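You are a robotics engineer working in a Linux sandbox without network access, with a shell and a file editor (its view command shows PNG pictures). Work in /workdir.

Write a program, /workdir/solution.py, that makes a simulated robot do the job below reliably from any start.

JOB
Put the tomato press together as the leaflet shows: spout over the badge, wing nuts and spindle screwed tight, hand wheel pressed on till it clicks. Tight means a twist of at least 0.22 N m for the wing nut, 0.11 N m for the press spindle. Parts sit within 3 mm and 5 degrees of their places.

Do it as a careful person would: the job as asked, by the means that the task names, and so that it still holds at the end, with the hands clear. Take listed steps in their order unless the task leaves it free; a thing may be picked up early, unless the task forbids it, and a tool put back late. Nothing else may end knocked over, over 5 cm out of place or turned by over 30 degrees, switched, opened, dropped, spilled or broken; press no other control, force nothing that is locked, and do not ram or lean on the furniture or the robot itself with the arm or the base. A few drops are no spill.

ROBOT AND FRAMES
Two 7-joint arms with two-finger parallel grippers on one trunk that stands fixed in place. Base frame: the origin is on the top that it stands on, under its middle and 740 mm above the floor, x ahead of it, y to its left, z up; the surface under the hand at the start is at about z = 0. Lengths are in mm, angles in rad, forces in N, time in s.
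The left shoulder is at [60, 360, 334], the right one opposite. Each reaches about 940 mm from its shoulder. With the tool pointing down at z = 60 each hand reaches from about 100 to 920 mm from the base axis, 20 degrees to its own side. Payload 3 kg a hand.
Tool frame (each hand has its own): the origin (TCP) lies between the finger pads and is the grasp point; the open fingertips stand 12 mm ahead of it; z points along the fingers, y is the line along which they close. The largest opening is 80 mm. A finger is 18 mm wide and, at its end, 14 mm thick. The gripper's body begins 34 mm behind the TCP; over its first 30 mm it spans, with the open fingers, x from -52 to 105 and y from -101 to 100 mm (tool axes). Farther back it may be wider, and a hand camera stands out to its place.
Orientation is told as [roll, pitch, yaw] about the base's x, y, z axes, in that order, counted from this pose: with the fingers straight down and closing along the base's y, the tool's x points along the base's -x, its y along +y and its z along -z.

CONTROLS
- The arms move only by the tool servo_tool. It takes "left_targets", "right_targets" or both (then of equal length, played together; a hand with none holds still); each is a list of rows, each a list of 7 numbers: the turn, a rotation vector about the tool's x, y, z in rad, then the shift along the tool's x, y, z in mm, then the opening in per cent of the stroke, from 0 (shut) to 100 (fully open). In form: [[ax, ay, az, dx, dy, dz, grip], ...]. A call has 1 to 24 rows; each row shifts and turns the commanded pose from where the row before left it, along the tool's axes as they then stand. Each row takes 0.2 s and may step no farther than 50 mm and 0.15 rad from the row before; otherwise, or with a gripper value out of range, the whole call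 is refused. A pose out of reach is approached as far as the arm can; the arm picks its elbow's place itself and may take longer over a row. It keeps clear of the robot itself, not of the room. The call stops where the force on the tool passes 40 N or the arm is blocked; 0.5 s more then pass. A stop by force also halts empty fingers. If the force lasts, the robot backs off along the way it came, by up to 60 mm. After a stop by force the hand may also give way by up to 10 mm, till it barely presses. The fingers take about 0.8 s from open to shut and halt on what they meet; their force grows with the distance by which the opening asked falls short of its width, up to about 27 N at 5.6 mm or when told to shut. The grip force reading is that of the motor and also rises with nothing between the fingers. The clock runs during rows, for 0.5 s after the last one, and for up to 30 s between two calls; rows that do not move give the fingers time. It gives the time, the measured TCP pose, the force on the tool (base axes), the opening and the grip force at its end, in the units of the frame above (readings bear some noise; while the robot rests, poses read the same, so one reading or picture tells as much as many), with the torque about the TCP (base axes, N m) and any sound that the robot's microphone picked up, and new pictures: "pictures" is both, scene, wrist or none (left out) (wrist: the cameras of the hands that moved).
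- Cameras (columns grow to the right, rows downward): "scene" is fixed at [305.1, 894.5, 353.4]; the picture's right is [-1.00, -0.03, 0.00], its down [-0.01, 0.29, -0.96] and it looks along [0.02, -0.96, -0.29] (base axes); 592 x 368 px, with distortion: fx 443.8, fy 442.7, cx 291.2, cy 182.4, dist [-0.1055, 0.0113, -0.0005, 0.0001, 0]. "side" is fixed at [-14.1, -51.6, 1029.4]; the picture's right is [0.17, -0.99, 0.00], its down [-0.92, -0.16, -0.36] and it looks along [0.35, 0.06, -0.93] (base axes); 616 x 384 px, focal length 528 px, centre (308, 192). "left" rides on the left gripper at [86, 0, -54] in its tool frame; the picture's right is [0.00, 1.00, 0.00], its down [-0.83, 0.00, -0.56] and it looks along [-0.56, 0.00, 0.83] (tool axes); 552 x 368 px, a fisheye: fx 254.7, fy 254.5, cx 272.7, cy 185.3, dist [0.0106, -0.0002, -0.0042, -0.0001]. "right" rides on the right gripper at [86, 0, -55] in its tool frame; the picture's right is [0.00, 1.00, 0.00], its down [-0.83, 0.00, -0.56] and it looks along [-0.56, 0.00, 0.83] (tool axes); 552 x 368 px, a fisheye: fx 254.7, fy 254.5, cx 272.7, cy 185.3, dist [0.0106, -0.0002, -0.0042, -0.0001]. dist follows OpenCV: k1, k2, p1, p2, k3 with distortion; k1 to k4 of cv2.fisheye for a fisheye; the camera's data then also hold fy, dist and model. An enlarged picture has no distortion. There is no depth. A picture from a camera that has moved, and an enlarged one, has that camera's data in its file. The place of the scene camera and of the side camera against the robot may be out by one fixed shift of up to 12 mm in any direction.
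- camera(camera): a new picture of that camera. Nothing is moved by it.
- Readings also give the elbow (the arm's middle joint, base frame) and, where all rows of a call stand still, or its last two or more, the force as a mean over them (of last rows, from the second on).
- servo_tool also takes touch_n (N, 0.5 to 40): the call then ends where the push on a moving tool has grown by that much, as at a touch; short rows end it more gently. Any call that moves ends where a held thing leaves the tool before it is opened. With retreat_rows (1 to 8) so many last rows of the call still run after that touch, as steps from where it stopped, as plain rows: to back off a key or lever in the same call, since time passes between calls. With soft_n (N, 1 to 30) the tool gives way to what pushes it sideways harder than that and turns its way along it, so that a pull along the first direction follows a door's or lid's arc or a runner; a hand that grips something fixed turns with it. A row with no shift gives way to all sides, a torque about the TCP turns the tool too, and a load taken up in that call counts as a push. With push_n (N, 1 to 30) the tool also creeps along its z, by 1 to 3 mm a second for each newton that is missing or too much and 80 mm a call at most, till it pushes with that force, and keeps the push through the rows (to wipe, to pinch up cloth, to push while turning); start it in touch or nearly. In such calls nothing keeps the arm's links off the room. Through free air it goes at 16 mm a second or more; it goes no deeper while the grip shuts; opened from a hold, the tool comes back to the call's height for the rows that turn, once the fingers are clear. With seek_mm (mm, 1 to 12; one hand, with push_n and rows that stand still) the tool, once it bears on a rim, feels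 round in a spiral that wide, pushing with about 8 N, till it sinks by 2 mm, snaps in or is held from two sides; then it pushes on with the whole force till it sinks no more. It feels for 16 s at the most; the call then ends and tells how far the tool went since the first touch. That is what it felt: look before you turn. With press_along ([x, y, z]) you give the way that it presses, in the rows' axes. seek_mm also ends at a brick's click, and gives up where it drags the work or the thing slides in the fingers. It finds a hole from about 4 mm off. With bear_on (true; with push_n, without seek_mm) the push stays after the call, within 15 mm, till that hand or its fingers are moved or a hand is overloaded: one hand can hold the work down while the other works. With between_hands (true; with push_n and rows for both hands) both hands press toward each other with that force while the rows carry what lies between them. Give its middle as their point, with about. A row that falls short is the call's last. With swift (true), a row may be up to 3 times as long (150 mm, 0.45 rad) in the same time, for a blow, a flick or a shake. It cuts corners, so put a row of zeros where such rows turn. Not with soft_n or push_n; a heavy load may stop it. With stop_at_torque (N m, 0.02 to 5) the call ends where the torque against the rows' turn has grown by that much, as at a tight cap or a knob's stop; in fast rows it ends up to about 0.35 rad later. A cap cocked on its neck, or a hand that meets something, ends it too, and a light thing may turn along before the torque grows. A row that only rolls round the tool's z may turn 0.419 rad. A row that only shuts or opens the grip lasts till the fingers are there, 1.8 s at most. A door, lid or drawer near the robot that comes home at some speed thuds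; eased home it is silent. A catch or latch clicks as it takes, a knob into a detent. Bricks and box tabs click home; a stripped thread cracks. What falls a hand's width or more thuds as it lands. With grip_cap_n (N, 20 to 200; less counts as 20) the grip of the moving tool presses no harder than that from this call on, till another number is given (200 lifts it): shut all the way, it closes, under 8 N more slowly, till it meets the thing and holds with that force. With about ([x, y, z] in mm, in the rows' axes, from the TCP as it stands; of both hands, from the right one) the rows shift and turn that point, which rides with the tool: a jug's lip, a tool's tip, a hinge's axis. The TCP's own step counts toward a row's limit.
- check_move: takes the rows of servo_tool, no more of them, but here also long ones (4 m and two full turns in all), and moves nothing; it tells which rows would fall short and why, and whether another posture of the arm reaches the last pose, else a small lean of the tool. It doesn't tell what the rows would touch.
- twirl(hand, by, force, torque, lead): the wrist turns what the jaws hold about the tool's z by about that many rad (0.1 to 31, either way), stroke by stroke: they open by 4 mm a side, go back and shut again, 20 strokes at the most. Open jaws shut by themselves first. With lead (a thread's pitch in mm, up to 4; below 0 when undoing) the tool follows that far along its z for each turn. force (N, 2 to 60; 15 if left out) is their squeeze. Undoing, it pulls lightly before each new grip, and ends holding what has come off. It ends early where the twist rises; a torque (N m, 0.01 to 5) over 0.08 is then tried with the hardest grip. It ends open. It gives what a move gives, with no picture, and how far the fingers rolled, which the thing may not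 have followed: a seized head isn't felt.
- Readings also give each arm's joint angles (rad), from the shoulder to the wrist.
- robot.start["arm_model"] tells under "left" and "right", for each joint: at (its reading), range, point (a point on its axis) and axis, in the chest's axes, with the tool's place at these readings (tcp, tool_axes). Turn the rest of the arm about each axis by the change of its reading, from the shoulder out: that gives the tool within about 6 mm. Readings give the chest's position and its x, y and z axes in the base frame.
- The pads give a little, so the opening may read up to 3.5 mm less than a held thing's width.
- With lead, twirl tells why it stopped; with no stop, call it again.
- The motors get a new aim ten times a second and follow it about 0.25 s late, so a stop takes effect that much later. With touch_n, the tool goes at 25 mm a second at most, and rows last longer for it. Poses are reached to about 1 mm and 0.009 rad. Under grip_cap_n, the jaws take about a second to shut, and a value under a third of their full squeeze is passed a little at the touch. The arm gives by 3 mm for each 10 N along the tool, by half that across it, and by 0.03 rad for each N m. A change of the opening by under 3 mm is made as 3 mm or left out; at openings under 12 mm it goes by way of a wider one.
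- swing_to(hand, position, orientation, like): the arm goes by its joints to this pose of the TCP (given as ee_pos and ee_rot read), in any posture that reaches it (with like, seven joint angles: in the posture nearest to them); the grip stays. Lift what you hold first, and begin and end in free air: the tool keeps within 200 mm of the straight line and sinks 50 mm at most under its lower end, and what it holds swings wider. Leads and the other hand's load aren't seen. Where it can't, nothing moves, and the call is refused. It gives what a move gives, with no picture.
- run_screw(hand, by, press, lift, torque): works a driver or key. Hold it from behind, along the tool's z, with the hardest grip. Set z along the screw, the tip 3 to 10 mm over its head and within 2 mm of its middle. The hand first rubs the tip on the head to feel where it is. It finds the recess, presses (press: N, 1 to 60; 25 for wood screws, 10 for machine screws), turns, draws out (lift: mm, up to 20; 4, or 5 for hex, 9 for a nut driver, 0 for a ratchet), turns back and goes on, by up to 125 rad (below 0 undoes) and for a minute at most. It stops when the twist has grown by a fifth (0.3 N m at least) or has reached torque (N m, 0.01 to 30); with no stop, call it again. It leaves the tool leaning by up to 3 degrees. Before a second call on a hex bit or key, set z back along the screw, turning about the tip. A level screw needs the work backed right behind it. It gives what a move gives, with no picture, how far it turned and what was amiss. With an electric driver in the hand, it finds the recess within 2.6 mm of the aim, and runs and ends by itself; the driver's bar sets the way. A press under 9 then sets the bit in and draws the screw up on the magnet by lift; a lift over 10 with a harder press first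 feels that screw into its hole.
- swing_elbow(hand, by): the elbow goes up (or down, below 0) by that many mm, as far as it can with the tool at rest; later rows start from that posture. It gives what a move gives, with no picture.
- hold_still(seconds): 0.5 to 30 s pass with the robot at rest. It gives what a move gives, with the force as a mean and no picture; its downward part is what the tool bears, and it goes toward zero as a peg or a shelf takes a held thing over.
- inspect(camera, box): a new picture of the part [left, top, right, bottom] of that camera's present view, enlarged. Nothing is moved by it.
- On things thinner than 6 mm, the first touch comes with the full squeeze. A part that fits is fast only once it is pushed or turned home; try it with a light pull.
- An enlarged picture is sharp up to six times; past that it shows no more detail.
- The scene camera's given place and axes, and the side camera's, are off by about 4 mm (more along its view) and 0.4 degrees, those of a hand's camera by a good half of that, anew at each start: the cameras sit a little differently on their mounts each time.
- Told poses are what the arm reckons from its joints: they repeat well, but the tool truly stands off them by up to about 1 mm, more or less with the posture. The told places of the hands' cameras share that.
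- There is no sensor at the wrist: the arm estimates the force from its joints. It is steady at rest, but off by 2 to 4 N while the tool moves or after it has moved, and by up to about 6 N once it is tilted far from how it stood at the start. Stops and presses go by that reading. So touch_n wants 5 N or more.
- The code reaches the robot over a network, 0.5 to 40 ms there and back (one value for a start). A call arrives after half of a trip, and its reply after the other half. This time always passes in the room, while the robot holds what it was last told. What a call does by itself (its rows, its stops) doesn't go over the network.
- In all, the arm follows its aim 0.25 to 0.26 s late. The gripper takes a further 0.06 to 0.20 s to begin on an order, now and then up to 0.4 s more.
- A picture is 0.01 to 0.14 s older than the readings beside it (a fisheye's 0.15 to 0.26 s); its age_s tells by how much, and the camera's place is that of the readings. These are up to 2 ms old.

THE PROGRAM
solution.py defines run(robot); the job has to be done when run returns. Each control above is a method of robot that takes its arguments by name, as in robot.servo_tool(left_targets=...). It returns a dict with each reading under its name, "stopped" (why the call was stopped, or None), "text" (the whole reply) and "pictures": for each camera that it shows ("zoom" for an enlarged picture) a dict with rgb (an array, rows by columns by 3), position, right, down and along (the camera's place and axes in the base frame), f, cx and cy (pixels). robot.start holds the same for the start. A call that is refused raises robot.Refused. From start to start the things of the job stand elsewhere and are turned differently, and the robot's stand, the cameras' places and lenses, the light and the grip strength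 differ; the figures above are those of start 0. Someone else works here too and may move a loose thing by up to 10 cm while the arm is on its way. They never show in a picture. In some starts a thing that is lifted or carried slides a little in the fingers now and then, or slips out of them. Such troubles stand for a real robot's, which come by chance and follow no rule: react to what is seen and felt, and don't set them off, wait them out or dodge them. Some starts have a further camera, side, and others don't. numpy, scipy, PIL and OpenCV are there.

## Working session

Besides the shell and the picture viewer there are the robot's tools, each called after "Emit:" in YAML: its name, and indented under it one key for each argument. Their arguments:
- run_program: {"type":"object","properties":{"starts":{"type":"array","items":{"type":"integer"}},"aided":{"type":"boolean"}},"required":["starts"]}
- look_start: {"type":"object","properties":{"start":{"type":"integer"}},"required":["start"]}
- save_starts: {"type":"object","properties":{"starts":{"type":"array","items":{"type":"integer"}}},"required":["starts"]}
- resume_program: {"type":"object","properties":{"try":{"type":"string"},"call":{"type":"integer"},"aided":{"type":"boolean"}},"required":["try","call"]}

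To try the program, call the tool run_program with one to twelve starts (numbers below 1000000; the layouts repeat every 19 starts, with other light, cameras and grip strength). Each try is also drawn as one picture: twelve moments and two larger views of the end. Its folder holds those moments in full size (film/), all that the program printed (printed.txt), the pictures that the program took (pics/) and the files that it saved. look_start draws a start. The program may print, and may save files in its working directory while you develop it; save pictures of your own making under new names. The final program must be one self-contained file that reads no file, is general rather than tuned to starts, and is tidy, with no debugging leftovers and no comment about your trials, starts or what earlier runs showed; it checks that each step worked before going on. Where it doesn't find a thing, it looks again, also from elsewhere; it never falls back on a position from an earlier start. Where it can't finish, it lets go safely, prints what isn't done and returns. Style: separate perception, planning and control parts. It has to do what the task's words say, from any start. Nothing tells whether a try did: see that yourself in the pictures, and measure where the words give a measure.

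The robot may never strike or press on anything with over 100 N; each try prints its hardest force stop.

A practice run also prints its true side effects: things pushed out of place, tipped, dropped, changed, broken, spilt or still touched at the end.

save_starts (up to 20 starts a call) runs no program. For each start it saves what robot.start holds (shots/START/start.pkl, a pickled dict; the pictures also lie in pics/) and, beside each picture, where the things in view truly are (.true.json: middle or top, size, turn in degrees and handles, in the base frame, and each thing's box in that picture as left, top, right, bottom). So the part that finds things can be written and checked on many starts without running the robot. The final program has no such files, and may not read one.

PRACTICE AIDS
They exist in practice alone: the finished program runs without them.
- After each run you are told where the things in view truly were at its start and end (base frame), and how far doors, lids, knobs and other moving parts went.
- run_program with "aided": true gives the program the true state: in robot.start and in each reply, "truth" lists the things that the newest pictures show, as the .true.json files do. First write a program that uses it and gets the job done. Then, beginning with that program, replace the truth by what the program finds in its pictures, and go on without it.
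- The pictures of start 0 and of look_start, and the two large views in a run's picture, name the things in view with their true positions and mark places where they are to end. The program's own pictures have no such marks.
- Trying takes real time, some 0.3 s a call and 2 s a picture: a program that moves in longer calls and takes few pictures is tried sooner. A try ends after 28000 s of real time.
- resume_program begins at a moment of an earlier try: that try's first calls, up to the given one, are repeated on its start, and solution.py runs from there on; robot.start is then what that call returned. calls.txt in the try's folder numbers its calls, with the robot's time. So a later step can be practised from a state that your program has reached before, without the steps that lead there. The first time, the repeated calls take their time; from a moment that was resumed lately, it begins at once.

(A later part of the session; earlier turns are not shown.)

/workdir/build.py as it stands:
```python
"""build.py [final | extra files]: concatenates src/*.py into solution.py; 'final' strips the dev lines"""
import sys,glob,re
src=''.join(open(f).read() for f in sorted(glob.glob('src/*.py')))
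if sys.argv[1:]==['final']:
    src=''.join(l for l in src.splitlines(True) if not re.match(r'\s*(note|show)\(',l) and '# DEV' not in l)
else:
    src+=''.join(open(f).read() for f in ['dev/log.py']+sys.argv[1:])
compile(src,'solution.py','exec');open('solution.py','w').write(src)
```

```bash
cd /workdir && cat src/e_bsearch.py
```

```text
# ======================================================================================
# Perception II: finding things on the table
# ======================================================================================

class Look(NamedTuple):
    """How a kind of thing appears: its colour, and how it may lie (tilts about its x axis, in degrees)."""

    tint: str
    tilts: tuple = (0,)
    round: bool = True
    mark: Shape = None      # a small piece of it that tells how it is turned
    turns: int = 1          # in how many ways it looks the same apart from that


LOOKS = {
    "leaflet": Look("grey", round=False),
    "drying board": Look("grey", round=False),
    "peg board": Look("grey", round=False, mark=Shape(SPINDLE_TUBE), turns=2),
    "base": Look("red", round=False, mark=Shape(BADGE), turns=2),
    "crossbar": Look("red", (0, 13, 26, 90, 180), round=False),
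    "basin": Look("grey", (0, 180), mark=Shape(SPOUT), turns=120),
    "drum": Look("grey", (0, 90)),
    "plate": Look("red", (0, 122)),
    "disc": Look("grey", (0, 180, 90)),
    "wheel": Look("grey", (0, 22, 43, 90, 180)),
    "sleeve": Look("grey", (0, 90)),
    "washer": Look("grey", (0, 90)),
    "spindle": Look("grey", (90, 78)),
    "button": Look("brass", (0, 30, 90, 180)),
    "nut": Look("brass", (0, 85, 125, 180), round=False),
}
SURE, PLAUSIBLE = 0.56, 0.36    # likenesses
TABLE_AREA = np.array([[90.0, -680.0], [740.0, 660.0]])


def grid_over(area, step):
    axes = [np.arange(low, high, step) for low, high in zip(*area)]
    return np.stack(np.meshgrid(*axes, [0.0], indexing="ij"), -1).reshape(-1, 3)


def wood_chroma(views):
    """The colour of the table top, which fills most of these pictures."""
    ground = grid_over([(100, -480), (520, 560)], 10.0)
    chroma = np.concatenate([look_up(view.chroma, view.project(ground[view.shows(ground)])) for view in views])
    return np.median(chroma[chroma[:, 0] > np.percentile(chroma[:, 0], 45)], axis=0)


def facing_points(shape, pose, view, others):
    """Points of the shape's surface that the view shows, apart from those on its outline."""
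    points = apply(pose, shape.surface(round(float(min(shape.reach / 7, 3 * np.ptp([shape.low, shape.high], axis=0).min())), 1)))
    points = points[view.shows(points)]
    points = points[hidden_by(shape, pose, points + 30 * unit(points - view.eye), view.eye)]
    for blocker in [*view.blockers, *others]:
        points = points[~hidden_by(*blocker, points, view.eye)]
    return points


def tint_share(tint, shape, pose, views, others=()):
    values = [view.tint(tint, facing_points(shape, pose, view, others)) for view in views]
    return np.concatenate(values + [[0.0]]).mean()


def badge_contrast(pose, views):
    """How much the base's side differs, at both ends of where the badge would be, from the side beyond them."""
    lines = [(-69.0, 15.0), (-71.0, 15.0), (-70.0, 12.0), (-70.0, 8.0), (-67.5, 15.0)]
    points = apply(pose, [[[[(end * (start + x), y, z) for x in range(0, 12, 2)] for start in (22, 40)]
                           for end in (-1, 1)] for y, z in lines])
    contrasts = [0.0, 0.0]
    for view in views:
        if view.shows(points).all():
            colours = np.log(look_up(view.rgb, view.project(points)).mean(3) + 8)
            steps = colours[:, :, 0] - colours[:, :, 1]
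            contrasts.append(math.sqrt(max((steps[:, 0] * steps[:, 1]).sum(1).max(), 0)))
    return np.mean(sorted(contrasts)[-2:])


def turned_by_mark(body, views, others, farthest):
    """The body's pose, turned about its axis so that its mark (spout, badge or tube) is where it shows."""
    look = LOOKS[body.kind]

    def merit(pose):
        if body.kind == "base":
            return badge_contrast(pose, views)
        blockers = [(body.shape, pose), *others]
        return (confirmed_edges(look.mark, pose, views, blockers, 2.0 if look.turns == 2 else 1.0)[0] - 0.3).sum()

    angles = sorted(wrap(circle_of(look.turns)), key=abs)
    return max((body.pose @ rot_z(a) for a in angles if abs(a) <= farthest), key=merit)


def lying_poses(kind, tilt, spin=0):
    """The poses in which a thing lies on the ground with this tilt, its middle over the origin."""
    shape = SHAPES[kind]
    pose = rot_x(math.radians(tilt)) @ rot_z(math.radians(spin)) @ shift(*-shape.middle)
    pose = moved(pose, -apply(pose, shape.surface(6.0))[:, 2].min() * UP)
    return [pose] if LOOKS[kind].round and tilt % 180 == 0 else [rot_z(yaw) @ pose for yaw in circle_of(32)]


def likely_places(kind, views, places):
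    """Those of the places around which the pictures have the colour of this kind of thing."""
    size = np.sort(SHAPES[kind].high - SHAPES[kind].low)
    around = [(0, 0, 0)] + [(math.cos(a), math.sin(a), 0) for a in circle_of(6)]
    points = places[:, None] + (0.3 if size[1] > 80 else 0.2) * size[1] * np.array(around) + min(size[0] / 2, 12) * UP
    total, count = np.zeros(len(places)), np.zeros(len(places))
    for view in views:
        shown = view.shows(points[:, 0], 8)
        total[shown] += view.tint(LOOKS[kind].tint, points[shown]).mean(1)
        count[shown] += 1
    return places[(count > 1) & (total > (0.3 if size[1] < 80 else 0.45) * count)]


@functools.lru_cache(maxsize=None)
def outline_from(kind, direction, distance):
    """A few points, and their tangents, of the edges that are seen from a place in the thing's frame."""
    shape = SHAPES[kind]
    eye = shape.middle + distance * unit(direction)
    points, tangents = shape.edges(eye, shape.reach / 6)
    seen = np.flatnonzero(~hidden_by(shape, np.eye(4), points, eye))
    seen = seen[::len(seen) // 90 + 1]
    return points[seen], tangents[seen]


def outline_scores(kind, pose, places, view, maps, scale):
    """How well a thing's edges, shifted to each place, meet those of the picture: (sums, counts)."""
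    middle = places.mean(0)
    sight = apply(inverse(pose), view.eye - middle) - SHAPES[kind].middle
    points, tangents = outline_from(kind, tuple(np.round(4 * unit(sight))), 450.0)
    points, tangents = apply(pose, points), tangents @ pose[:3, :3].T
    direction = view.project(middle + points + 0.2 * tangents) - view.project(middle + points)
    layers = np.round(np.arctan2(direction[:, 1], direction[:, 0]) / (math.pi / 8)).astype(np.int32) % 8
    offsets, points = ((p @ view.pose[:3, :3]).T.astype(np.float32) for p in (places - view.eye, points))
    x, y, z = offsets[:, :, None] + points[:, None]
    zoom = np.float32(view.focal * scale) / np.maximum(z, 1)
    columns, rows = ((v * zoom + np.float32(c * scale + 0.5)).astype(np.int32) for v, c in zip((x, y), view.centre))
    inside = (columns > 0) & (rows > 0) & (columns < maps.shape[2]) & (rows < maps.shape[1])
    values = maps.take((layers * maps.shape[1] + rows) * maps.shape[2] + columns, mode="clip")
    return (values * inside).sum(1), inside.sum(1) + 0.15 * len(layers)


def peaks_of(scores, places, apart):
    first = np.argmax(scores)
    far = np.flatnonzero(np.linalg.norm(places - places[first], axis=1) > apart)
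    return [first, far[np.argmax(scores[far])]] if len(far) else [first]


class Match(NamedTuple):
    body: Body
    likeness: float     # 0 to 1: the share of its edges and colour that the pictures confirm
    merit: float        # for comparing it with other readings of the same pictures


class Search:
    """Looks for one kind of thing in a set of pictures."""

    def __init__(self, kind, views, scene, area=TABLE_AREA, carried=(), without=()):
        """carried: shapes, and their poses, that stand on the thing; without: bodies of the scene to leave out of account."""
        self.kind, self.shape, self.views, self.scene, self.area = kind, SHAPES[kind], views, scene, area
        self.tolerance = float(np.clip(self.shape.reach / 11, 1.5, 12.0))
        self.known = scene.bodies(without)
        self.blockers, self.carried, self.maps = scene.blockers(without), carried, {}
        self.least_colour, self.absent = 0.2, scene.absent

    def places(self):
        """The places that are worth trying."""
        places = grid_over(self.area, 1.4 * self.tolerance)
        if self.kind in GRASPS:
            places = self.scene.resting_places(places)
        for body in self.scene.others:
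            places = places[~body.covers(places)]
        return likely_places(self.kind, self.views, places)

    def tiles(self):
        """The same in groups that are seen from much the same direction."""
        places = self.places()
        tiles = np.unique(places // max(120.0, 2 * self.shape.reach), axis=0, return_inverse=True)[1].ravel()
        return [places[tiles == k] for k in np.unique(tiles)]

    def trials(self, tilt, tile):
        """The poses with this tilt, each with the places to which it is to be shifted."""
        return [(pose, tile) for pose in lying_poses(self.kind, tilt)]

    def rough_poses(self, tilt, count, near=()):
        """The likeliest poses with this tilt, anywhere or near the given points."""
        found = []
        for tile in self.tiles:
            if len(near):
                tile = tile[np.linalg.norm(tile[:, None, :2] - np.array(near)[:, :2], axis=-1).min(1) < 25]
            seeing = [view for view in self.views if view.shows(tile).sum() > 0.05 * len(tile)]
            for view in set(seeing) - set(self.maps):
                self.maps[view] = view.edge_maps(self.tolerance / view.pixel_size(tile[0]))
            for pose, places in self.trials(tilt, tile) if seeing else ():
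                scores = np.divide(*sum(np.array(outline_scores(self.kind, pose, places, v, *self.maps[v])) for v in seeing))
                found += [(scores[k], moved(pose, places[k])) for k in peaks_of(scores, places, self.shape.reach)]
        kept = []
        for _, pose in sorted(found, key=lambda item: -item[0]):
            rivals = [p for p in kept if np.linalg.norm(apply(p - pose, self.shape.middle)) < self.shape.reach]
            if len(kept) < count and len(rivals) < 2 and all(np.abs(p - pose)[:3, :3].max() > 0.6 for p in rivals):
                kept.append(pose)
        return kept

    def surroundings(self, pose):
        middle = apply(pose, self.shape.middle)
        return ([view for view in self.views if view.shows(middle, -0.6 * self.shape.reach / view.pixel_size(middle))],
                [b for b in self.blockers if np.linalg.norm(apply(b[1], b[0].middle) - middle) < 250]
                + [(shape, pose @ seat) for shape, seat in self.carried])

    def refined(self, pose, widest=None, level=None):
        """The best match near this pose. A thing that starts out level stays so."""
        views, others = self.surroundings(pose)
        level = abs(pose[2, 2]) > 0.99999 if level is None else level
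        doubt = (1e-4, 1e-4, 0.3, 20, 20, 1.5) if level else (0.25, 0.25, 0.3, 6, 6, 3)
        spreads = [s for s in (8.0, 4.0, 2.0) if s < (widest or 1.4 * self.tolerance)] + [1.0, 0.5]
        body = Body(self.kind, fit_pose(self.shape, pose, views, spreads, doubt, others))
        edges, normals = confirmed_edges(self.shape, body.pose, views, others)
        colour = min(1.0, self.least_colour + tint_share(LOOKS[self.kind].tint, self.shape, body.pose, views, others) / 0.8)
        likeness = colour * min(edges.sum() / (len(edges) + 8), 1.5 * weakest_support(edges, normals))
        likeness *= 0.8 ** sum(other.kind == self.kind and overlap(body, other) for other in self.absent)
        points = body.surface(6.0)
        if self.kind in GRASPS:
            sunk = (np.minimum(self.scene.ground(points, 4.0), BASE_TOP) - points[:, 2]).max()
            likeness *= 1 - 0.06 * np.clip(sunk - 5, 0, 8)
        body.sure = likeness > SURE
        clearance = abs((points[:, 2] - self.scene.ground(points)).min())
        merit = likeness + 0.1 * math.log(1 + len(edges) / max(len(views), 1)) + 0.04 * level
        return Match(body, likeness, merit - (0 if level else 0.025 * np.clip(clearance - 1.5, 0, 4)))

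    def polished(self, match, turn_doubt=math.pi):
        """The match, or a better one right beside it."""
        body = match.body
        if LOOKS[self.kind].mark:
            match = self.refined(turned_by_mark(body, *self.surroundings(body.pose), turn_doubt), 1.5)
        starts = [moved(match.body.pose, 3 * np.array([math.cos(a), math.sin(a), 0])) for a in circle_of(4)]
        if self.kind == "nut":
            starts += [match.body.pose @ rot_z(roll) for roll in (-NUT_ROLL, NUT_ROLL)]
        matches = [match] + [self.refined(pose, 1.5) for pose in starts]
        if self.kind in GRASPS:
            matches.append(self.refined(match.body.pose, 2.5, level=False))
        return max(matches, key=lambda m: m.merit)

    def distinct(self, matches):
        kept = []
        for match in sorted(matches, key=lambda m: -m.merit):
            if not any(overlap(match.body, other) for other in self.known + [m.body for m in kept]):
                kept.append(match)
        return kept

    def best(self, count, hints=()):
        """Up to so many bodies. If the hints are borne out, no other pose is tried."""
        matches = [self.refined(pose) for pose in hints]
        if sum(m.body.sure for m in self.distinct(matches)[:count]) == count:
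            return [m.body for m in self.distinct(matches)[:count]]
        for tilt in LOOKS[self.kind].tilts:
            sure = [m.body.middle for m in self.distinct(matches) if m.body.sure]
            poses = self.rough_poses(tilt, 2 * count + 1) if len(sure) < count else self.rough_poses(tilt, 2 * count, sure)
            matches += [self.refined(pose) for pose in poses]
        matches = self.distinct(matches)
        matches[:count] = [self.polished(m) for m in matches[:count]]
        note(self.kind, [(round(m.likeness, 2), m.body.middle.round(), round(math.degrees(tilt_of(m.body.pose)))) for m in matches[:count + 1]])
        return [m.body for m in matches[:count] if m.likeness > PLAUSIBLE]

    def mark_shows(self, match):
        mark, pose = LOOKS[self.kind].mark, match.body.pose
        return not mark or edge_support(mark, pose, self.views, [(self.shape, pose), *self.blockers], 0.7) > 0.5

    def close_up(self, pose):
        """The best match in close views of a thing that should lie at this pose. Colour counts for
        little here, as polished parts mirror what is around them."""
        self.least_colour, self.absent = 0.7, []
        match = self.polished(max((self.refined(pose, widest) for widest in (1.5, 5.0)), key=lambda m: m.merit), 0.25)
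        if match.likeness < 0.7 or not self.mark_shows(match):
            poses = [pose for tilt in LOOKS[self.kind].tilts for pose in self.rough_poses(tilt, 3)]
            match = self.polished(max([match] + [self.refined(pose) for pose in poses], key=lambda m: m.merit))
        return match if self.mark_shows(match) else match._replace(likeness=0.0)


class FallenSearch(Search):
    """Looks for a part that has come to rest on or against other things, at any slant."""

    def reliefs(self):
        """What it may have fallen onto: everything, or only what is lower than the crossbar."""
        low = [body for body in self.known if body.pose[2, 3] < 120]
        return [HeightMap(self.known)] + [HeightMap(low)] * (len(low) < len(self.known))

    def places(self):
        places = grid_over(self.area, 1.4 * self.tolerance)
        highest = self.reliefs[0].height(places, round(self.shape.reach))
        lowest = self.reliefs[-1].height(places, 0)
        levels = [places[(highest > 0) & (lowest - 8 < z) & (z < highest + self.shape.reach)] + z * UP
                  for z in np.arange(0, 170, 4 * self.tolerance)]
        places = np.concatenate([likely_places(self.kind, self.views, level) for level in levels if len(level)] + [places[:0]])
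        return places[np.unique(places[:, :2], axis=0, return_index=True)[1]]

    def trials(self, tilt, tile):
        spins = (0,) if LOOKS[self.kind].round or tilt % 180 == 0 else (0, 45, 90, 135)
        outline = self.shape.middle + 0.9 * (self.shape.surface(min(round(self.shape.reach / 4), 9)) - self.shape.middle)
        for pose in (pose for spin in spins for pose in lying_poses(self.kind, tilt, spin)):
            points = apply(pose, outline).astype(np.float32)
            under, places = tile.astype(np.float32)[:, None] + points, []
            for relief in self.reliefs:
                heights = relief.height(under, 0)
                uneven = relief.height(under[:, ::3], 6).max(1) > heights.min(1) + 2.5
                places.append(np.c_[tile[:, :2], np.maximum((heights - points[:, 2]).max(1), heights.min(1))][uneven])
            places = np.unique(np.concatenate(places), axis=0)
            if len(places):
                yield pose, places

    def hints(self):
        """The likeliest poses."""
        return [pose for tilt in range(0, 91 if self.kind in TWO_ENDED else 181, 15) for pose in self.rough_poses(tilt, 4)]


def overlap(body, other):
    """Whether two bodies claim the same place."""
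    apart = np.linalg.norm(body.middle - other.middle)
    if "board" in body.kind:
        return other.shape.reach > 160 and other.covers(body.surface(12.0)).mean() > 0.1
    if body.kind == other.kind:
        return apart < 0.8 * np.sort(body.shape.high - body.shape.low)[1]
    return "board" not in other.kind and apart < body.shape.reach + other.shape.reach and \
        other.shape.contains(apply(inverse(other.pose), body.surface(6.0)), 1.0).mean() > 0.15


def fit_press(scene, views, others=()):
    """Fit the press as it is built so far to close views, first as a whole and then group by group.
    Returns whether they confirm it."""
    whole, pose, doubt = joined(pieces_of(scene.built)), scene.built[0].pose, (1e-4, 1e-4, 0.02, 3, 3, 1e-3)
    fits = [best_fit(whole, pose, views, doubt, others)]
    for x, y in ((0, 0), (4, 0), (-4, 0), (0, 4), (0, -4)) if fits[0][1] < SURE else ():
        fits.append(best_fit(whole, pose @ shift(x, y), views, (*doubt[:5], 1.5), others, widest=1.5))
    found, support = max(fits, key=lambda fit: fit[1] - 0.015 * distance_between(fit[0], pose))
    if support < 0.4 + 0.015 * distance_between(found, pose):
        note("press NOT CONFIRMED", (found - pose)[:3, 3], support)
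        return False
    move_group(scene.built, placed(found, [*found[:2, 3], pose[2, 3]]))
    for group in scene.groups() if scene.built[1:] else ():
        around = [(body.shape, body.pose) for body in scene.built if body not in group] + list(others)
        doubt = (1e-4, 1e-4, 0.005, 1, 1, 1e-3)
        move_group(group, best_fit(joined(pieces_of(group)), group[0].pose, views, doubt, around, widest=1.5)[0])
    note("press", scene.built[0].pose[:3, 3], yaw_of(scene.built[0].pose), "moved", scene.built[0].pose[:2, 3] - pose[:2, 3], support, *[(inverse(scene.built[0].pose) @ g[0].pose)[:2, 3].round(1).tolist() for g in scene.groups()[1:]])
    return True


def table_edge(views, axis, distances, span):
    """Where the wood ends along a base axis: that of the distances at which it gives way to grey."""
    steps = []
    for view in views:
        points = np.zeros((len(distances), len(span), 3))
        points[..., axis], points[..., 1 - axis] = distances[:, None], span
        grey = np.where(view.shows(points), look_up(view.chroma, view.project(points))[..., 0], np.nan)
        steps.append(grey[:-6] - grey[6:])
    steps = np.concatenate(steps, 1)
    seen = np.isfinite(steps).sum(1)
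    drop = np.clip(np.nan_to_num(steps), -0.2, 0.2).sum(1) / (seen + 20)
    note("edge", axis, distances[3 + np.argmax(drop)], drop.max())
    return distances[3 + np.argmax(drop)] if drop.max() > 0.03 else None


def usual_poses(kind, scene):
    """Where parts of this kind are kept when they are on their pegs."""
    pegs = {"sleeve": (SLEEVE_PEGS, BOARD_TOP), "washer": (WASHER_PEGS, WASHER_PEG_TOP)}
    frames, height = pegs.get(kind, ((), 0))
    return [moved(peg, height * UP) for peg in scene.pegs(frames)]


def read_walls(scene, views):
    front = table_edge(views, 0, np.arange(620, 1000, 2.0), np.arange(-500, 600, 10.0))
    side = table_edge(views, 1, np.arange(-470, -900, -2.0), np.arange(100, 680, 10.0))
    scene.walls = (front - 3 if front else scene.walls[0], side + 3 if side else scene.walls[1])


def missing_kinds(scene, kinds, sure):
    """Those of the kinds of which fewer parts are known than the steps to come need."""
    needed, known = [fit.kind for fit in scene.steps_left()], [body.kind for body in scene.loose if body.sure or not sure]
    return {kind for kind in kinds if known.count(kind) < needed.count(kind)}


def read_table(scene, views, wide_views, held=None, fallen=(), spots=()):
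    """Bring the scene up to date from pictures of the whole table. Returns whether they show the press.
    Parts of the fallen kinds may lie at any slant around the given spots."""
    before, scene.loose = [body for body in scene.loose if body is not held], []
    present = [body.kind for body in scene.built + [held] if body]
    if not scene.others:
        scene.others = Search("leaflet", views + wide_views, scene).best(1)
    boards, scene.boards = scene.boards, []
    for kind in ("drying board", "peg board"):
        known = [board for board in boards if board.kind == kind]
        scene.boards += Search(kind, views, scene).best(1, [board.pose for board in known]) or known
    press, scene.built = scene.built, []
    found = Search("base", views, scene, carried=pieces_of(press)[1:]).best(1, [base.pose for base in press[:1]])
    if press:
        for base in found:
            base.pose = base.pose @ rot_z(math.pi * (base.pose[:2, 0] @ press[0].pose[:2, 0] < 0))
    else:
        found = [base for base in found if badge_contrast(base.pose, views) > 0.6]
    for body in scene.boards + found:
        body.pose = moved(body.pose, -body.pose[2, 3] * UP)
    scene.built = press or found
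    if found:
        move_group(scene.built, found[0].pose)
    for kind in LOOKS:
        count = sum(fit.kind == kind for fit in LEAFLET_STEPS) - present.count(kind)
        if kind in GRASPS and count:
            hints = [body.pose for body in before if body.kind == kind] + usual_poses(kind, scene)
            for spot in spots if kind in fallen else ():
                area = np.clip(spot[:2] + np.array([[-180], [180]]), *TABLE_AREA)
                hints += FallenSearch(kind, views, scene, area).hints()
            scene.loose += Search(kind, views, scene).best(count, hints)
    for body in scene.loose:
        scene.set_down(body)
    scene.loose += [held] if held else []
    return bool(found)
```

```bash
cd /workdir && python3 build.py && (timeout 200 python3 dev/dry.py 0 3 > /tmp/dry.txt 2>&1 &) ; grep -n "def tint" -A22 src/d_vision.py; cat dev/vis.py | head -40; ls runs/042_start89/*.pkl | head -20
```

```text
75:    def tint(self, name, points):
76-        """0 to 1: how clearly the picture has the named colour where the points show."""
77-        red, yellow = np.moveaxis(look_up(self.chroma, self.project(points)) - self.wood, -1, 0)
78-        excess = {"red": red - 0.12, "brass": yellow - 0.13 - np.abs(red + 0.03), "grey": np.minimum(-0.1 - red, -yellow)}
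79-        return np.clip(excess[name] / 0.1, 0, 1)
80-
81-
82-def directed_strength(tensor, c, s):
83-    xx, xy, yy = np.moveaxis(tensor, -1, 0)
84-    along = np.maximum(xx * c * c + 2 * xy * c * s + yy * s * s, 0)
85-    excess = np.maximum(np.sqrt(np.maximum(xx + yy - along, 0)) - 1.5 * np.sqrt(along), 0)
86-    return excess / (excess + 1.0)
87-
88-
89-def hidden_by(shape, pose, points, eye):
90-    """Which points the shape at this pose hides from the eye."""
91-    to_local = inverse(pose)
92-    points, eye = apply(to_local, points), apply(to_local, eye)
93-    directions = unit(eye - points)
94-    with np.errstate(divide="ignore", invalid="ignore"):
95-        bounds = (np.stack([shape.low - 0.5, shape.high + 0.5])[:, None] - points) / directions
96-    first = np.maximum(bounds.min(0).max(1), 0.8)
97-    last = np.minimum(bounds.max(0).min(1), np.linalg.norm(eye - points, axis=1))
import glob,sys,json,pickle,time
sys.path.insert(0,'/workdir/dev');sys.path.insert(0,'/workdir')
import util,mont
exec(''.join(open(f).read() for f in sorted(glob.glob('/workdir/src/*.py'))))
np.set_printoptions(suppress=True,linewidth=200,precision=3)
def view_of(f,fix=np.eye(4)):
    c=util.load(f);return View(c['rgb'],camera_pose(c)@fix,c['f'],(c['cx']-.5,c['cy']-.5))
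def draw(v,items,scale=1.,gain=None,crop=None):
    im=v.rgb[:,:,::-1].astype(np.float32);g=gain or 200/np.percentile(im,97)
    im=cv2.resize(np.clip(255*(im*g/255)**0.75,0,255).astype(np.uint8),None,fx=scale,fy=scale,interpolation=cv2.INTER_CUBIC)
    allu=[]
    for sh,pose in items:
        p,t=visible_edges(sh,pose,v)
        U=(v.project(apply(pose,p))+.5)*scale-.5;allu.append(U)
        for u in U: cv2.circle(im,(int(round(u[0]*16)),int(round(u[1]*16))),14,(0,255,0),-1,cv2.LINE_AA,4)
    if crop and len(allu[0]):
        lo=np.maximum(allu[0].min(0)-crop,0).astype(int);hi=(allu[0].max(0)+crop).astype(int);im=im[lo[1]:hi[1],lo[0]:hi[0]]
    return im
def bundle(items,fix,spreads=(4,3,2,1.5,1,0.7,.5,.35,.35)):
    """items: [shape,pose,[views],doubt]; views carry .told"""
    for sp in spreads:
        for it in range(4):
            n=len(items);A=np.zeros((6*n+6,)*2);b=np.zeros(6*n+6)
            for k,(sh,pose,views,doubt) in enumerate(items):
                piv=apply(pose,sh.middle);s=slice(6*k,6*k+6);A[s,s]+=np.diag(1/np.square(doubt))
                for v in views:
                    v.pose=v.told@fix
                    a,c=edge_equations(v,pose,visible_edges(sh,pose,v),sp,piv)
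                    R=v.pose[:3,:3];d=piv-v.eye;D=np.array([[0,-d[2],d[1]],[d[2],0,-d[0]],[-d[1],d[0],0]])
                    M=np.zeros((6,6*n+6));M[:,s]=np.eye(6);M[:3,-6:-3]=-R;M[3:,-6:-3]=D@R;M[3:,-3:]=-R
                    A+=M.T@a@M;b+=M.T@c
            A[-6:,-6:]+=np.diag([1e4]*3+[.1]*3)
            x=np.linalg.solve(A,b)
            for k,i in enumerate(items): i[1]=nudged(i[1],x[6*k:6*k+6],apply(i[1],i[0].middle))
            fix=fix@shift(*x[-3:])@turn(x[-6:-3])
    for i in items:
        for v in i[2]: v.pose=v.told@fix
    return fix
def profile(pose,views,rmax,zmin,zmax,s):
    rs=np.arange(0,rmax,s);zs=np.arange(zmax,zmin,-s);a=circle_of(72);out=[]
runs/042_start89/d001_72_basin.pkl
runs/042_start89/d003_80_basin.pkl
runs/042_start89/d004_129_basin.pkl
runs/042_start89/d006_136_basin.pkl
runs/042_start89/d007_145_base.pkl
runs/042_start89/d009_147_basin.pkl
runs/042_start89/d010_168_basin.pkl
runs/042_start89/d012_181_disc.pkl
runs/042_start89/d014_188_disc.pkl
runs/042_start89/d015_193_disc.pkl
runs/042_start89/d016_214_disc.pkl
runs/042_start89/d018_221_disc.pkl
runs/042_start89/d019_231_basin.pkl
runs/042_start89/d021_233_disc.pkl
runs/042_start89/d022_253_disc.pkl
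runs/042_start89/d024_266_drum.pkl
runs/042_start89/d026_273_drum.pkl
runs/042_start89/d027_282_disc.pkl
runs/042_start89/d029_284_drum.pkl
runs/042_start89/d030_302_drum.pkl
```

```bash
cd /workdir && cat src/h_task.py
```

```text
# ======================================================================================
# The job, step by step
# ======================================================================================

class Assembler:
    """Carries out the leaflet's steps, and goes on from whatever it finds when one goes wrong."""

    ACTIONS_PER_STEP, MOVES_PER_PART, TROUBLES_OF_A_KIND = 60, 9, 4
    PATIENCE = 2400.0  # seconds of computing after which no more trouble is looked into
    SEATED = 2.0       # a part that is seen within this height of its seat counts as seated
    CROWDING = 130.0   # loose parts that are nearer than this to each other may keep a hand away

    def __init__(self, robot):
        self.scene, self.refusal = Scene(), robot.Refused
        self.rig = Rig(robot, self.scene)
        self.observer = Observer(self.rig)
        self.handler = Handler(self.rig, self.observer)
        self.fastener = Fastener()
        self.astray = None    # the kind of a part that has fallen where the press has to be opened for it

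    def prepare(self):
        for arm in self.rig.arms.values():
            arm.move(placed(arm.pose, [430, max(arm.pose[1, 3], -350), 370]))
            for _ in range(3):
                if arm.calibrate():
                    break
                arm.move(moved(arm.pose, (-40, 0, 0)))
        self.observer.survey({fit.kind for fit in LEAFLET_STEPS})
        if not self.scene.built:
            raise Trouble("the base of the press is nowhere to be seen")

    def assemble(self):
        actions, troubles, in_doubt = Counter(), Counter(), False
        deadline = time.process_time() + self.PATIENCE
        while self.scene.steps_left():
            fit = self.scene.steps_left()[0]
            if not actions[fit]: save_state(fit.kind, self.rig)    # DEV
            actions[fit] += 1
            if actions[fit] > self.ACTIONS_PER_STEP:
                raise Trouble(f"the {fit.kind} does not come to sit as it should")
            try:
                if in_doubt:
                    self.hands_up()
                    self.observer.survey({fit.kind, self.astray} | {b.kind for b in self.scene.loose if not b.sure})
                    save_state("surveyed", self.rig, self.astray)    # DEV
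                    in_doubt = False
                done = self.rescue(fit) if self.astray else self.advance(fit)
                if done:
                    self.scene.build(done)
            except (Trouble, self.refusal) as trouble:
                troubles[fit, str(trouble)] += 1
                in_doubt = in_doubt or not isinstance(trouble, NoWay)
                note("TROUBLE", trouble)
                if troubles[fit, str(trouble)] == self.TROUBLES_OF_A_KIND or time.process_time() > deadline:
                    raise
                print(f"At the {fit.kind}: {trouble}. Looking again.")

    def advance(self, fit):
        """Do the next thing that this step needs. Returns the part once it is seen to be in place and fast."""
        if any(self.lay_aside(body) for body in self.in_the_way(fit)):
            return None
        holder = self.rig.holder()
        bodies = [holder.load] if holder else self.scene.at_press(fit.kind) or self.scene.of_kind(fit.kind)
        if not bodies or bodies[0].kind != fit.kind:
            raise Trouble(f"no {fit.kind} is at hand")
        body = min(bodies, key=lambda body: height_over_seat(body, fit, self.scene))
        height = math.inf if holder else height_over_seat(body, fit, self.scene)
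        near = not holder and np.linalg.norm((body.middle - seat_of(fit, self.scene)[:3, 3])[:2]) < 15
        if near and not body.examined:
            return self.observer.examine(self.observer.go_above(body), body)
        if height > fit.stand_off + self.SEATED:
            return self.bring(fit, bodies)
        if fit.stand_off:
            return self.fasten(fit, body, height)
        return self.check(self.observer.go_above(body), body, fit)

    def rescue(self, fit):
        """Do the next thing that is needed to get at the part that has gone astray: take parts off, the last one first."""
        if self.rig.holder():
            if not self.lay_aside(self.rig.holder().load):
                raise Trouble("there is nowhere to put down what is in the fingers")
            return
        seated = [body for body in self.scene.of_kind(fit.kind)
                  if height_over_seat(body, fit, self.scene) < fit.stand_off + self.SEATED]
        strays = [body for body in self.scene.at_press(self.astray) if body not in seated]
        note("RESCUE", self.astray, fit.kind, len(strays), len(seated))
        if not strays:
            self.astray = None
        elif not strays[0].examined:
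            self.look_closer(strays[0])
        elif not (self.lay_aside(strays[0]) or self.push_aside(strays[0])):
            if seated:
                self.take_off(fit, seated[0])
            elif self.scene.built[1:]:
                self.scene.unbuild()
            else:
                raise Trouble(f"neither hand gets at the {self.astray}")

    def check(self, arm, body, fit):
        """Look at a part. Returns it if it is on its seat."""
        self.observer.examine(arm, body)
        note("CHECK", fit.kind, (inverse(self.scene.part(fit.mate).pose) @ body.pose)[:3, 3] - fit.seat, yaw_of(inverse(self.scene.built[0].pose) @ body.pose), height_over_seat(body, fit, self.scene))
        if height_over_seat(body, fit, self.scene) > self.SEATED:
            return None
        seat = seat_of(fit, self.scene)
        body.pose = placed(body.upright_pose, [*(body.upright_pose if fit.play else seat)[:2, 3], seat[2, 3]])
        if fit.kind == "crossbar":
            body.pose = nearest_alike(fit.kind, seat, body.pose)
        return body

    def plan(self, body, goal, without=(), besides=()):
        holder = self.rig.holder()
        held = holder and (holder.side, Grasp(inverse(holder.grip), holder.gap + 1.0))
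        return plan_move(body, goal, self.scene, self.rig.working_spaces([body, *without], besides), held)

    def carry(self, body, move):
        """Take a part to where the move ends. Returns the arm that then holds it there, or None."""
        note("=====", body.kind, move.side, "held" if self.rig.holder() else body.middle, math.degrees(math.acos(-min(move.pick.grasp.pose[2, 2], 1) * .99999)), move.pick.grasp.width, move.cost, move.put.part[:3, 3], tilt_of(move.put.part), move.pick.opening, move.put.opening, move.put.rise)
        arm, body.snug = self.rig.take_turn(move.side), False
        if not arm.load:
            tool = self.handler.approach(arm, body, move.pick)
            if tool is None or not self.handler.pick(arm, body, move.pick, tool):
                return None
        return arm if self.handler.put(arm, move.put, move.place) else None

    def in_the_way(self, fit):
        """The parts of later steps that are in the fingers, on this step's part or on the press,
        or that the crossbar would shut in."""
        if self.rig.holder():
            return [body for body in [self.rig.holder().load] if body.kind != fit.kind]
        later, base = [body for body in self.scene.loose if body.kind != fit.kind], self.scene.built[0]
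        found = [rider for body in self.scene.of_kind(fit.kind) for rider in self.scene.riders(body)]
        found += [body for body in later if base.covers(body.middle) and body.middle[2] > BASE_TOP]
        if fit.kind == "crossbar":
            crossbar = Body(fit.kind, seat_of(fit, self.scene))
            found += [body for body in later
                      if crossbar.covers(body.middle, -SHUT_IN) and not self.plan(body, None, besides=[crossbar])]
        return found

    def lay_aside(self, body):
        """Move a part to an open spot. Returns whether there is a way to do so."""
        move = self.plan(body, None)
        arm = move and self.carry(body, move)
        if arm:
            self.handler.let_go(arm, move.put)
        return bool(move)

    def push_aside(self, body):
        """Slide a part to where it lies less cramped. Returns whether there is a way to do so."""
        push = body.moves < self.MOVES_PER_PART and plan_push(body, self.scene, self.rig.working_spaces([body]))
        if push:
            note("===== push", body.kind, body.middle, push[0], push[2], push[1].tool[:3, 2])
            self.handler.nudge(self.rig.take_turn(push[0]), body, *push[1:])
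        return bool(push)

    def bring(self, fit, bodies):
        """Make one move toward the goal with the handiest of these parts."""
        goal = goal_of(fit, self.scene)
        plans = [(move, body) for body in bodies for move in [self.plan(body, goal)] if move]
        if not plans:
            return self.make_way(min(bodies, key=lambda body: body.examined))
        move, body = min(plans, key=lambda plan: (plan[0].place is not goal, plan[0].cost))
        arm = self.carry(body, move)
        if not arm:
            return None
        if move.place is goal and goal.straight:
            return self.drive_home(arm, body, fit, move.put, fit.stand_off)
        if move.place is goal and fit.play:
            self.handler.centre(arm)
        self.handler.let_go(arm, move.put)
        return None

    def look_closer(self, body):
        self.observer.examine(self.observer.go_above(body), body)
        self.scene.set_down(body)

    def make_way(self, body):
        """No way was found to take this part to its place. Perhaps it lies otherwise than it seemed from afar,
        or something keeps the hands from it, or it would be easier to take from somewhere else."""
        if self.rig.holder():
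            raise Trouble(f"there is nowhere to put the {body.kind} down")
        if not body.examined:
            return self.look_closer(body)
        if body.moves < self.MOVES_PER_PART and self.lay_aside(body):
            return None
        neighbours = sorted((other for other in self.scene.loose if other is not body
                             and np.linalg.norm(other.middle - body.middle) < self.CROWDING + other.shape.reach),
                            key=lambda other: np.linalg.norm(other.middle - body.middle))
        if neighbours and self.plan(body, None, neighbours) and any(map(self.lay_aside, neighbours)):
            return None
        if self.push_aside(body):
            return None
        if body not in self.scene.at_press(body.kind):
            raise Trouble(f"no way was found to take the {body.kind} to its place")
        print(f"The {body.kind} lies where no hand gets at it. Opening the press again.")
        self.astray = body.kind
        return None

    def take_from_above(self, fit, body, height, by_wings):
        """Put a hand on a part that stands on its seat, in line with it. Returns the arm and its hold, or None twice."""
        found = MovePlanner(body, self.rig.working_spaces([body]), WING_FORK if by_wings else None).hold_from_above()
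        if not found:
            raise Trouble(f"neither hand gets above the {fit.kind}")
        note("===== fasten", fit.kind, height, found[0], found[1].cost, found[1].joints)
        arm, hold = self.rig.take_turn(found[0]), found[1]
        tool = self.handler.approach(arm, body, hold, keep_upright=True)
        if tool is None or abs(height_over_seat(body, fit, self.scene) - height) > self.SEATED:
            return None, None
        self.handler.reach(arm, body, tool)
        if by_wings:
            arm.set_opening(hold.grasp.width)
        elif not self.handler.close_on(arm, body, hold):
            return None, None
        return arm, hold

    def fasten(self, fit, body, height):
        """Drive on a part that has been started on its seat."""
        body.snug = body.snug and height < self.SEATED
        arm, hold = self.take_from_above(fit, body, height, fit.kind == "nut" and body.snug)
        return arm and self.drive_home(arm, body, fit, hold, height)

    def take_off(self, fit, body):
        """Do the next thing that is needed to get a part off its seat."""
        height = height_over_seat(body, fit, self.scene)
        if not fit.thread:
            if not self.lay_aside(body):
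                raise Trouble(f"the {fit.kind} cannot be taken off again")
            return
        by_wings = fit.kind == "nut" and body.snug and height < self.SEATED
        arm, hold = self.take_from_above(fit, body, height, by_wings)
        if not arm:
            return
        body.snug = not by_wings
        if by_wings:
            self.fastener.loosen(arm)
        elif self.fastener.run_up(arm, fit.thread, fit.stand_off - height):
            arm.opening, body.pose = 0.0, arm.pose @ inverse(hold.grasp.pose)
            arm.take(body, inverse(hold.grasp.pose))
            self.handler.lift(arm, hold, arm.model.tool(hold.hover)[2, 3] + fit.stand_off)
            return
        body.pose = placed(upright(arm.pose @ inverse(hold.grasp.pose)), body.pose[:3, 3])
        self.handler.let_go(arm, hold._replace(opening=max(hold.opening, arm.opening)))
        self.observer.examine(arm, body)

    def drive_home(self, arm, body, fit, hold, height):
        """Press, spin down or tighten the part in the fingers. Returns it if it is then fast on its seat."""
        fast = False
        if not fit.thread:
            fast = self.fastener.press(arm)
        elif body.snug:
            fast = body.snug = self.fastener.tighten(arm, fit.thread)
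        else:
            body.snug = self.fastener.run_down(arm, fit.thread, height)
        body.pose = placed(upright(arm.pose @ inverse(hold.grasp.pose)), seat_of(fit, self.scene)[:3, 3])
        if hold.grasp is WING_FORK[0]:
            body.pose = body.pose @ rot_z(FORK_LAG)
            arm.rows([[0, 0, -FORK_LAG / 3, 0, 0, 0]] * 3)
        self.handler.let_go(arm, hold._replace(opening=max(hold.opening, arm.opening)))
        seated = self.check(arm, body, fit)
        return seated if fast else None

    def hands_up(self):
        """Open the fingers that hold no part, and lift both hands clear of everything."""
        for arm in self.rig.arms.values():
            if not arm.load and arm.opening < arm.gap - 1:
                arm.set_opening(min(arm.gap + 9, FULL_GAP))
            self.rig.rise(arm, self.rig.spaces(arm))

    def retire(self):
        """Lay down what is still held, and take both hands away."""
        self.hands_up()
        for _ in range(3):
            if self.rig.holder():
                self.lay_aside(self.rig.holder().load)
        for arm in self.rig.arms.values():
            self.rig.park(arm)


def run(robot):
    robot = Counted(robot)    # DEV
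    assembler = Assembler(robot)
    try:
        assembler.prepare()
        assembler.assemble()
        print("The press is put together.")
    except (Trouble, robot.Refused) as trouble:
        print(f"Stopped, as {trouble}. Not done: {', '.join(fit.kind for fit in assembler.scene.steps_left())}.")
    try:
        assembler.retire()
    except (Trouble, robot.Refused) as trouble:
        print(f"The hands could not be taken away, as {trouble}.")
```

```bash
cd /workdir && ls runs/042_start89/sv* ; grep -n "sv_\|svs_" -r src dev/*.py | head; grep -n "def survey" -A62 src/g_skills.py
```

```text
runs/042_start89/sv_1269.pkl
runs/042_start89/sv_1661.pkl
runs/042_start89/sv_1880.pkl
runs/042_start89/sv_2041.pkl
runs/042_start89/sv_2207.pkl
runs/042_start89/sv_2397.pkl
runs/042_start89/sv_2562.pkl
runs/042_start89/sv_2729.pkl
runs/042_start89/sv_2906.pkl
runs/042_start89/sv_3033.pkl
runs/042_start89/sv_3197.pkl
runs/042_start89/sv_3361.pkl
runs/042_start89/sv_712.pkl
runs/042_start89/sv_824.pkl
runs/042_start89/sv_928.pkl
runs/042_start89/svs_1269.pkl
runs/042_start89/svs_1661.pkl
runs/042_start89/svs_1880.pkl
runs/042_start89/svs_2041.pkl
runs/042_start89/svs_2207.pkl
runs/042_start89/svs_2397.pkl
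runs/042_start89/svs_2562.pkl
runs/042_start89/svs_2729.pkl
runs/042_start89/svs_2906.pkl
runs/042_start89/svs_3033.pkl
runs/042_start89/svs_3197.pkl
runs/042_start89/svs_3361.pkl
runs/042_start89/svs_712.pkl
runs/042_start89/svs_824.pkl
runs/042_start89/svs_928.pkl
dev/log.py:66:    _pk.dump(([(int(v.rgb.sum()),v.pose,v.focal,v.centre,nm(v.blockers),v.wood) for v in views],[],[]),open('sv_%d.pkl'%_L['calls'],'wb'))
dev/log.py:67:    _pk.dump(dict(loose=f(sc.loose),built=f(sc.built),boards=f(sc.boards),others=f(sc.others),walls=sc.walls,spots=spots,kinds=kinds),open('svs_%d.pkl'%_L['calls'],'wb'))
169:    def survey(self, wanted):
170-        """Look over the whole table, and from more places until the press and the wanted kinds of part are found."""
171-        scene, views, wide_views, spots = self.scene, [], [], []
172-        held, wary = self.rig.holder() and self.rig.holder().load, bool(scene.built)
173-        lost = [body for body in scene.loose if body.kind in wanted and not body.sure]
174-        for lanes in self.LANES:
175-            for side in sorted(SIDES, key=lambda s: self.rig.is_parked(self.rig.arms[s])):
176-                near, wide = self._sweep(side, lanes[side])
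177-                views, wide_views = views + near, wide_views + wide
178-            if wide_views:
179-                read_walls(scene, views + wide_views)
180-            found = read_table(scene, views, wide_views, held, missing_kinds(scene, wanted, wary), spots)
181-            note("survey", [(b.kind, b.middle.round()) for b in scene.bodies()])
182-            if found and not spots and missing_kinds(scene, wanted, wary):
183-                doubtful = [scene.built[0], *lost, *(b for b in scene.loose if b.kind in wanted and not b.sure)]
184-                spots = [spot for spot, _ in spread_out(((b.middle * (1, 1, 0), b) for b in doubtful), 130.0)][:3]
185-                views += [view for spot in spots for view in self._circle(spot)]
186-                dump_survey(scene, views, spots, missing_kinds(scene, wanted, True))    # DEV
187-                found = read_table(scene, views, wide_views, held, missing_kinds(scene, wanted, wary), spots)
188-                note("survey", [(b.kind, b.middle.round()) for b in scene.bodies()])
189-            if found and not missing_kinds(scene, wanted, False):
190-                return
191-
192-    def close_views(self, arm, subjects, margin, others):
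193-        """Pictures of each subject (some points) from two places near the hand's pose, to which it returns."""
194-        home, space, hand = arm.pose, self.rig.space(arm), arm.points()
195-        points = np.concatenate([subject[::len(subject) // 40 + 1] for subject in subjects])
196-        poses = [moved(home, step) for step in self.STEPS_ASIDE]
197-        ways = [[home, placed(home, [*home[:2, 3], pose[2, 3]]), pose] for pose in poses]
198-        sights = unit([(pose @ CAMERA_MOUNT)[:3, 3] - points.mean(0) for pose in poses])
199-        shares = np.array([arm.share_seen(pose, points, others) for pose in poses])
200-        merits = shares / (shares.max() + 0.01) + 0.3 * sights[:, 2] - 0.002 * np.array(self.STEPS_ASIDE)[:, 2]
201-        merits[0] += 0.1
202-        pairs = merits + merits[:, None] + 1.6 * np.minimum(np.arccos(np.clip(sights @ sights.T, -1, 1)), 0.5)
203-        free = functools.lru_cache(None)(lambda k: k == 0 or space.way_free(arm.joints, ways[k], hand))
204-        ranked = (divmod(k, len(poses)) for k in np.argsort(-pairs, axis=None))
205-        views = []
206-        for k in sorted(set(next(pair for pair in ranked if free(pair[0]) and free(pair[1]))), reverse=True):
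207-            if k and "force" in str(arm.move(*ways[k][1:])):
208-                raise Trouble(f"the {arm.side} hand met something on its way to a look")
209-            arm.rest()
210-            views += [arm.photo(subject, margin) for subject in subjects]
211-            if k:
212-                arm.go(*ways[k][1::-1])
213-        return views
214-
215-    def locate_support(self, arm, hold, place):
216-        """The pose, measured from close by, of the thing onto which the held part is to go."""
217-        support, shape = place.support, arm.load.shape
218-        middles = [(x, 0, 0) for x in COLUMNS] if arm.load.kind == "crossbar" else [(0, 0, 0)]
219-        radius = 5.0 if arm.load.kind in ("crossbar", "sleeve", "washer", "nut", "button") else shape.high[0] + 8
220-        ring = np.array([(radius * math.cos(a), radius * math.sin(a), place.entry + 1) for a in circle_of(12)])
221-        others = self.scene.blockers([arm.load, support])
222-        views = self.close_views(arm, [apply(hold.part, ring + middle) for middle in middles], 22.0, others)
223-        doubt, widest = (1e-4, 1e-4, 0.01, 3, 3, 2), 3.0
224-        if support in self.scene.built:
225-            if not fit_press(self.scene, views):
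226-                show(views, self.scene.blockers([arm.load]))
227-                raise Trouble("the press is not where it was")
228-            doubt, widest = (1e-4, 1e-4, 0.005, 1, 1, 0.7), 1.5
229-        others = self.scene.blockers([arm.load, support])
230-        pose, _ = best_fit(support.shape, support.pose, views, doubt, others, widest=widest)
231-        note("support", support.kind, pose[:3, 3], "moved", pose[:3, 3] - support.pose[:3, 3], _)
```

```bash
cd /workdir && ls -t dev/*.py /tmp/*.py 2>/dev/null | head -20; grep -l "sv" dev/*.py /tmp/*.py 2>/dev/null; sed -n 55,70p dev/log.py; sed -n 1,80p src/d_vision.py; cat /tmp/dry.txt
```

```text
dev/e9.py
dev/w5.py
dev/e8.py
dev/mc.py
dev/w4.py
dev/r2.py
dev/e7.py
/tmp/fh.py
dev/e6.py
dev/e5.py
dev/e4.py
dev/w3.py
dev/dry.py
dev/e3.py
dev/w2.py
dev/w1.py
dev/e2.py
dev/q3.py
dev/log.py
dev/e1.py
dev/log.py
dev/s1.py
dev/s2.py
dev/s3.py
dev/v1.py
/tmp/e3.py
        for b,x in zip(out,L):
            if x[2] is not None and L is S['built']: b.pose=L[0][1]@x[2]
        return out
    sc.loose,sc.built,sc.boards,sc.others,sc.walls=f(S['loose']),f(S['built']),f(S['boards']),f(S['others']),S['walls']
    for x in sc.built:
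        x.pose=shift(*x.pose[:3,3])@rot_z(yaw_of(x.pose))
    for s,a in rig.arms.items():
        for k,v in S['arms'][s].items(): setattr(a,k,v)
        a.load=None if a.load is None else sc.loose[a.load]
def dump_survey(sc,views,spots,kinds):
    names={id(v):k for k,v in SHAPES.items()};names[id(FINGER)]='finger';nm=lambda L:[(names[id(s)],p) for s,p in L];f=lambda L:[(b.kind,b.pose,None) for b in L]
    _pk.dump(([(int(v.rgb.sum()),v.pose,v.focal,v.centre,nm(v.blockers),v.wood) for v in views],[],[]),open('sv_%d.pkl'%_L['calls'],'wb'))
    _pk.dump(dict(loose=f(sc.loose),built=f(sc.built),boards=f(sc.boards),others=f(sc.others),walls=sc.walls,spots=spots,kinds=kinds),open('svs_%d.pkl'%_L['calls'],'wb'))
    note('DUMP',kinds,spots)


# ======================================================================================
# Perception I: pictures, and fitting a part's edges to them
# ======================================================================================

def camera_pose(picture):
    axes = np.column_stack([picture["right"], picture["down"], picture["along"]])
    pose = shift(*picture["position"])
    pose[:3, :3] = Rotation.from_matrix(axes).as_matrix()
    return pose


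def look_up(image, pixels):
    """Bilinear samples of an image; zero outside it."""
    flat = pixels.reshape(-1, 2).astype(np.float32)
    padded = np.pad(flat, ((0, -len(flat) % 512 + 512), (0, 0))).reshape(-1, 512, 2)
    values = cv2.remap(image, padded, None, cv2.INTER_LINEAR)
    return values.reshape(-1, *image.shape[2:])[:len(flat)].reshape(*pixels.shape[:-1], *image.shape[2:])


class View:
    """A picture without distortion, with its camera and the things known to block its sight."""

    def __init__(self, rgb, pose, focal, centre, blockers=()):
        self.rgb, self.pose, self.focal, self.centre = rgb, pose, focal, np.array(centre, float)
        self.blockers = list(blockers)
        self.size = np.array(rgb.shape[1::-1])
        smooth = cv2.GaussianBlur(rgb.astype(np.float32), (0, 0), 1.0)
        gx, gy = (cv2.Sobel(smooth, cv2.CV_32F, *order, scale=1 / 8) for order in ((1, 0), (0, 1)))
        tensor = np.stack([(gx * gx).mean(2), (gx * gy).mean(2), (gy * gy).mean(2)], -1)
        grain = np.percentile(np.sqrt(tensor[::3, ::3, 0] + tensor[::3, ::3, 2]), 40)
        brightness = cv2.GaussianBlur(smooth.mean(2), (0, 0), 4.0)
        self.tensor = tensor / ((0.012 * brightness + 1.5 * grain + 0.05) ** 2)[..., None]
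        self.chroma = -np.diff(np.log(smooth + 4), axis=2)    # red against green, green against blue
        self.wood = np.zeros(2)                               # the chroma of the table in this camera

    @property
    def eye(self):
        return self.pose[:3, 3]

    def project(self, points):
        local = (points - self.eye) @ self.pose[:3, :3]
        return local[..., :2] / np.maximum(local[..., 2:], 1.0) * self.focal + self.centre

    def rays(self, pixels):
        flat = (np.asarray(pixels, float) - self.centre) / self.focal
        return unit(np.concatenate([flat, np.ones_like(flat[..., :1])], -1) @ self.pose[:3, :3].T)

    def shows(self, points, border=3):
        pixels = self.project(points)
        return ((pixels > border) & (pixels < self.size - 1 - border)).all(-1)

    def pixel_size(self, point):
        return np.linalg.norm(point - self.eye) / self.focal

    def edge_strength(self, pixels, direction):
        """0 to 1: how clearly an edge runs through each pixel in the given direction."""
        return directed_strength(look_up(self.tensor, pixels), direction[..., 0], direction[..., 1])

    def layers(self):
        """The strength of edges in eight directions."""
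        return [(255 * directed_strength(self.tensor, math.cos(a), math.sin(a)) ** 2).astype(np.uint8)
                for a in circle_of(8) / 2]

    def edge_maps(self, tolerance):
        """For each direction: how much an edge within the tolerance (in pixels) stands out against
        edges of other directions. Also gives the scale of the maps."""
        block, width = max(1, int(tolerance / 1.5)), 2 * int(round(0.8 * tolerance)) + 1
        grown = [cv2.dilate(layer, np.ones((width, width), np.uint8))[::block, ::block] for layer in self.layers]
        maps = np.array([cv2.GaussianBlur(g.astype(np.float32), (0, 0), 0.6 * tolerance / block) for g in grown])
        return (maps - 0.8 * maps.mean(0)) / 255, 1 / block

    def tint(self, name, points):
        """0 to 1: how clearly the picture has the named colour where the points show."""
        red, yellow = np.moveaxis(look_up(self.chroma, self.project(points)) - self.wood, -1, 0)
        excess = {"red": red - 0.12, "brass": yellow - 0.13 - np.abs(red + 0.03), "grey": np.minimum(-0.1 - red, -yellow)}
        return np.clip(excess[name] / 0.1, 0, 1)
```

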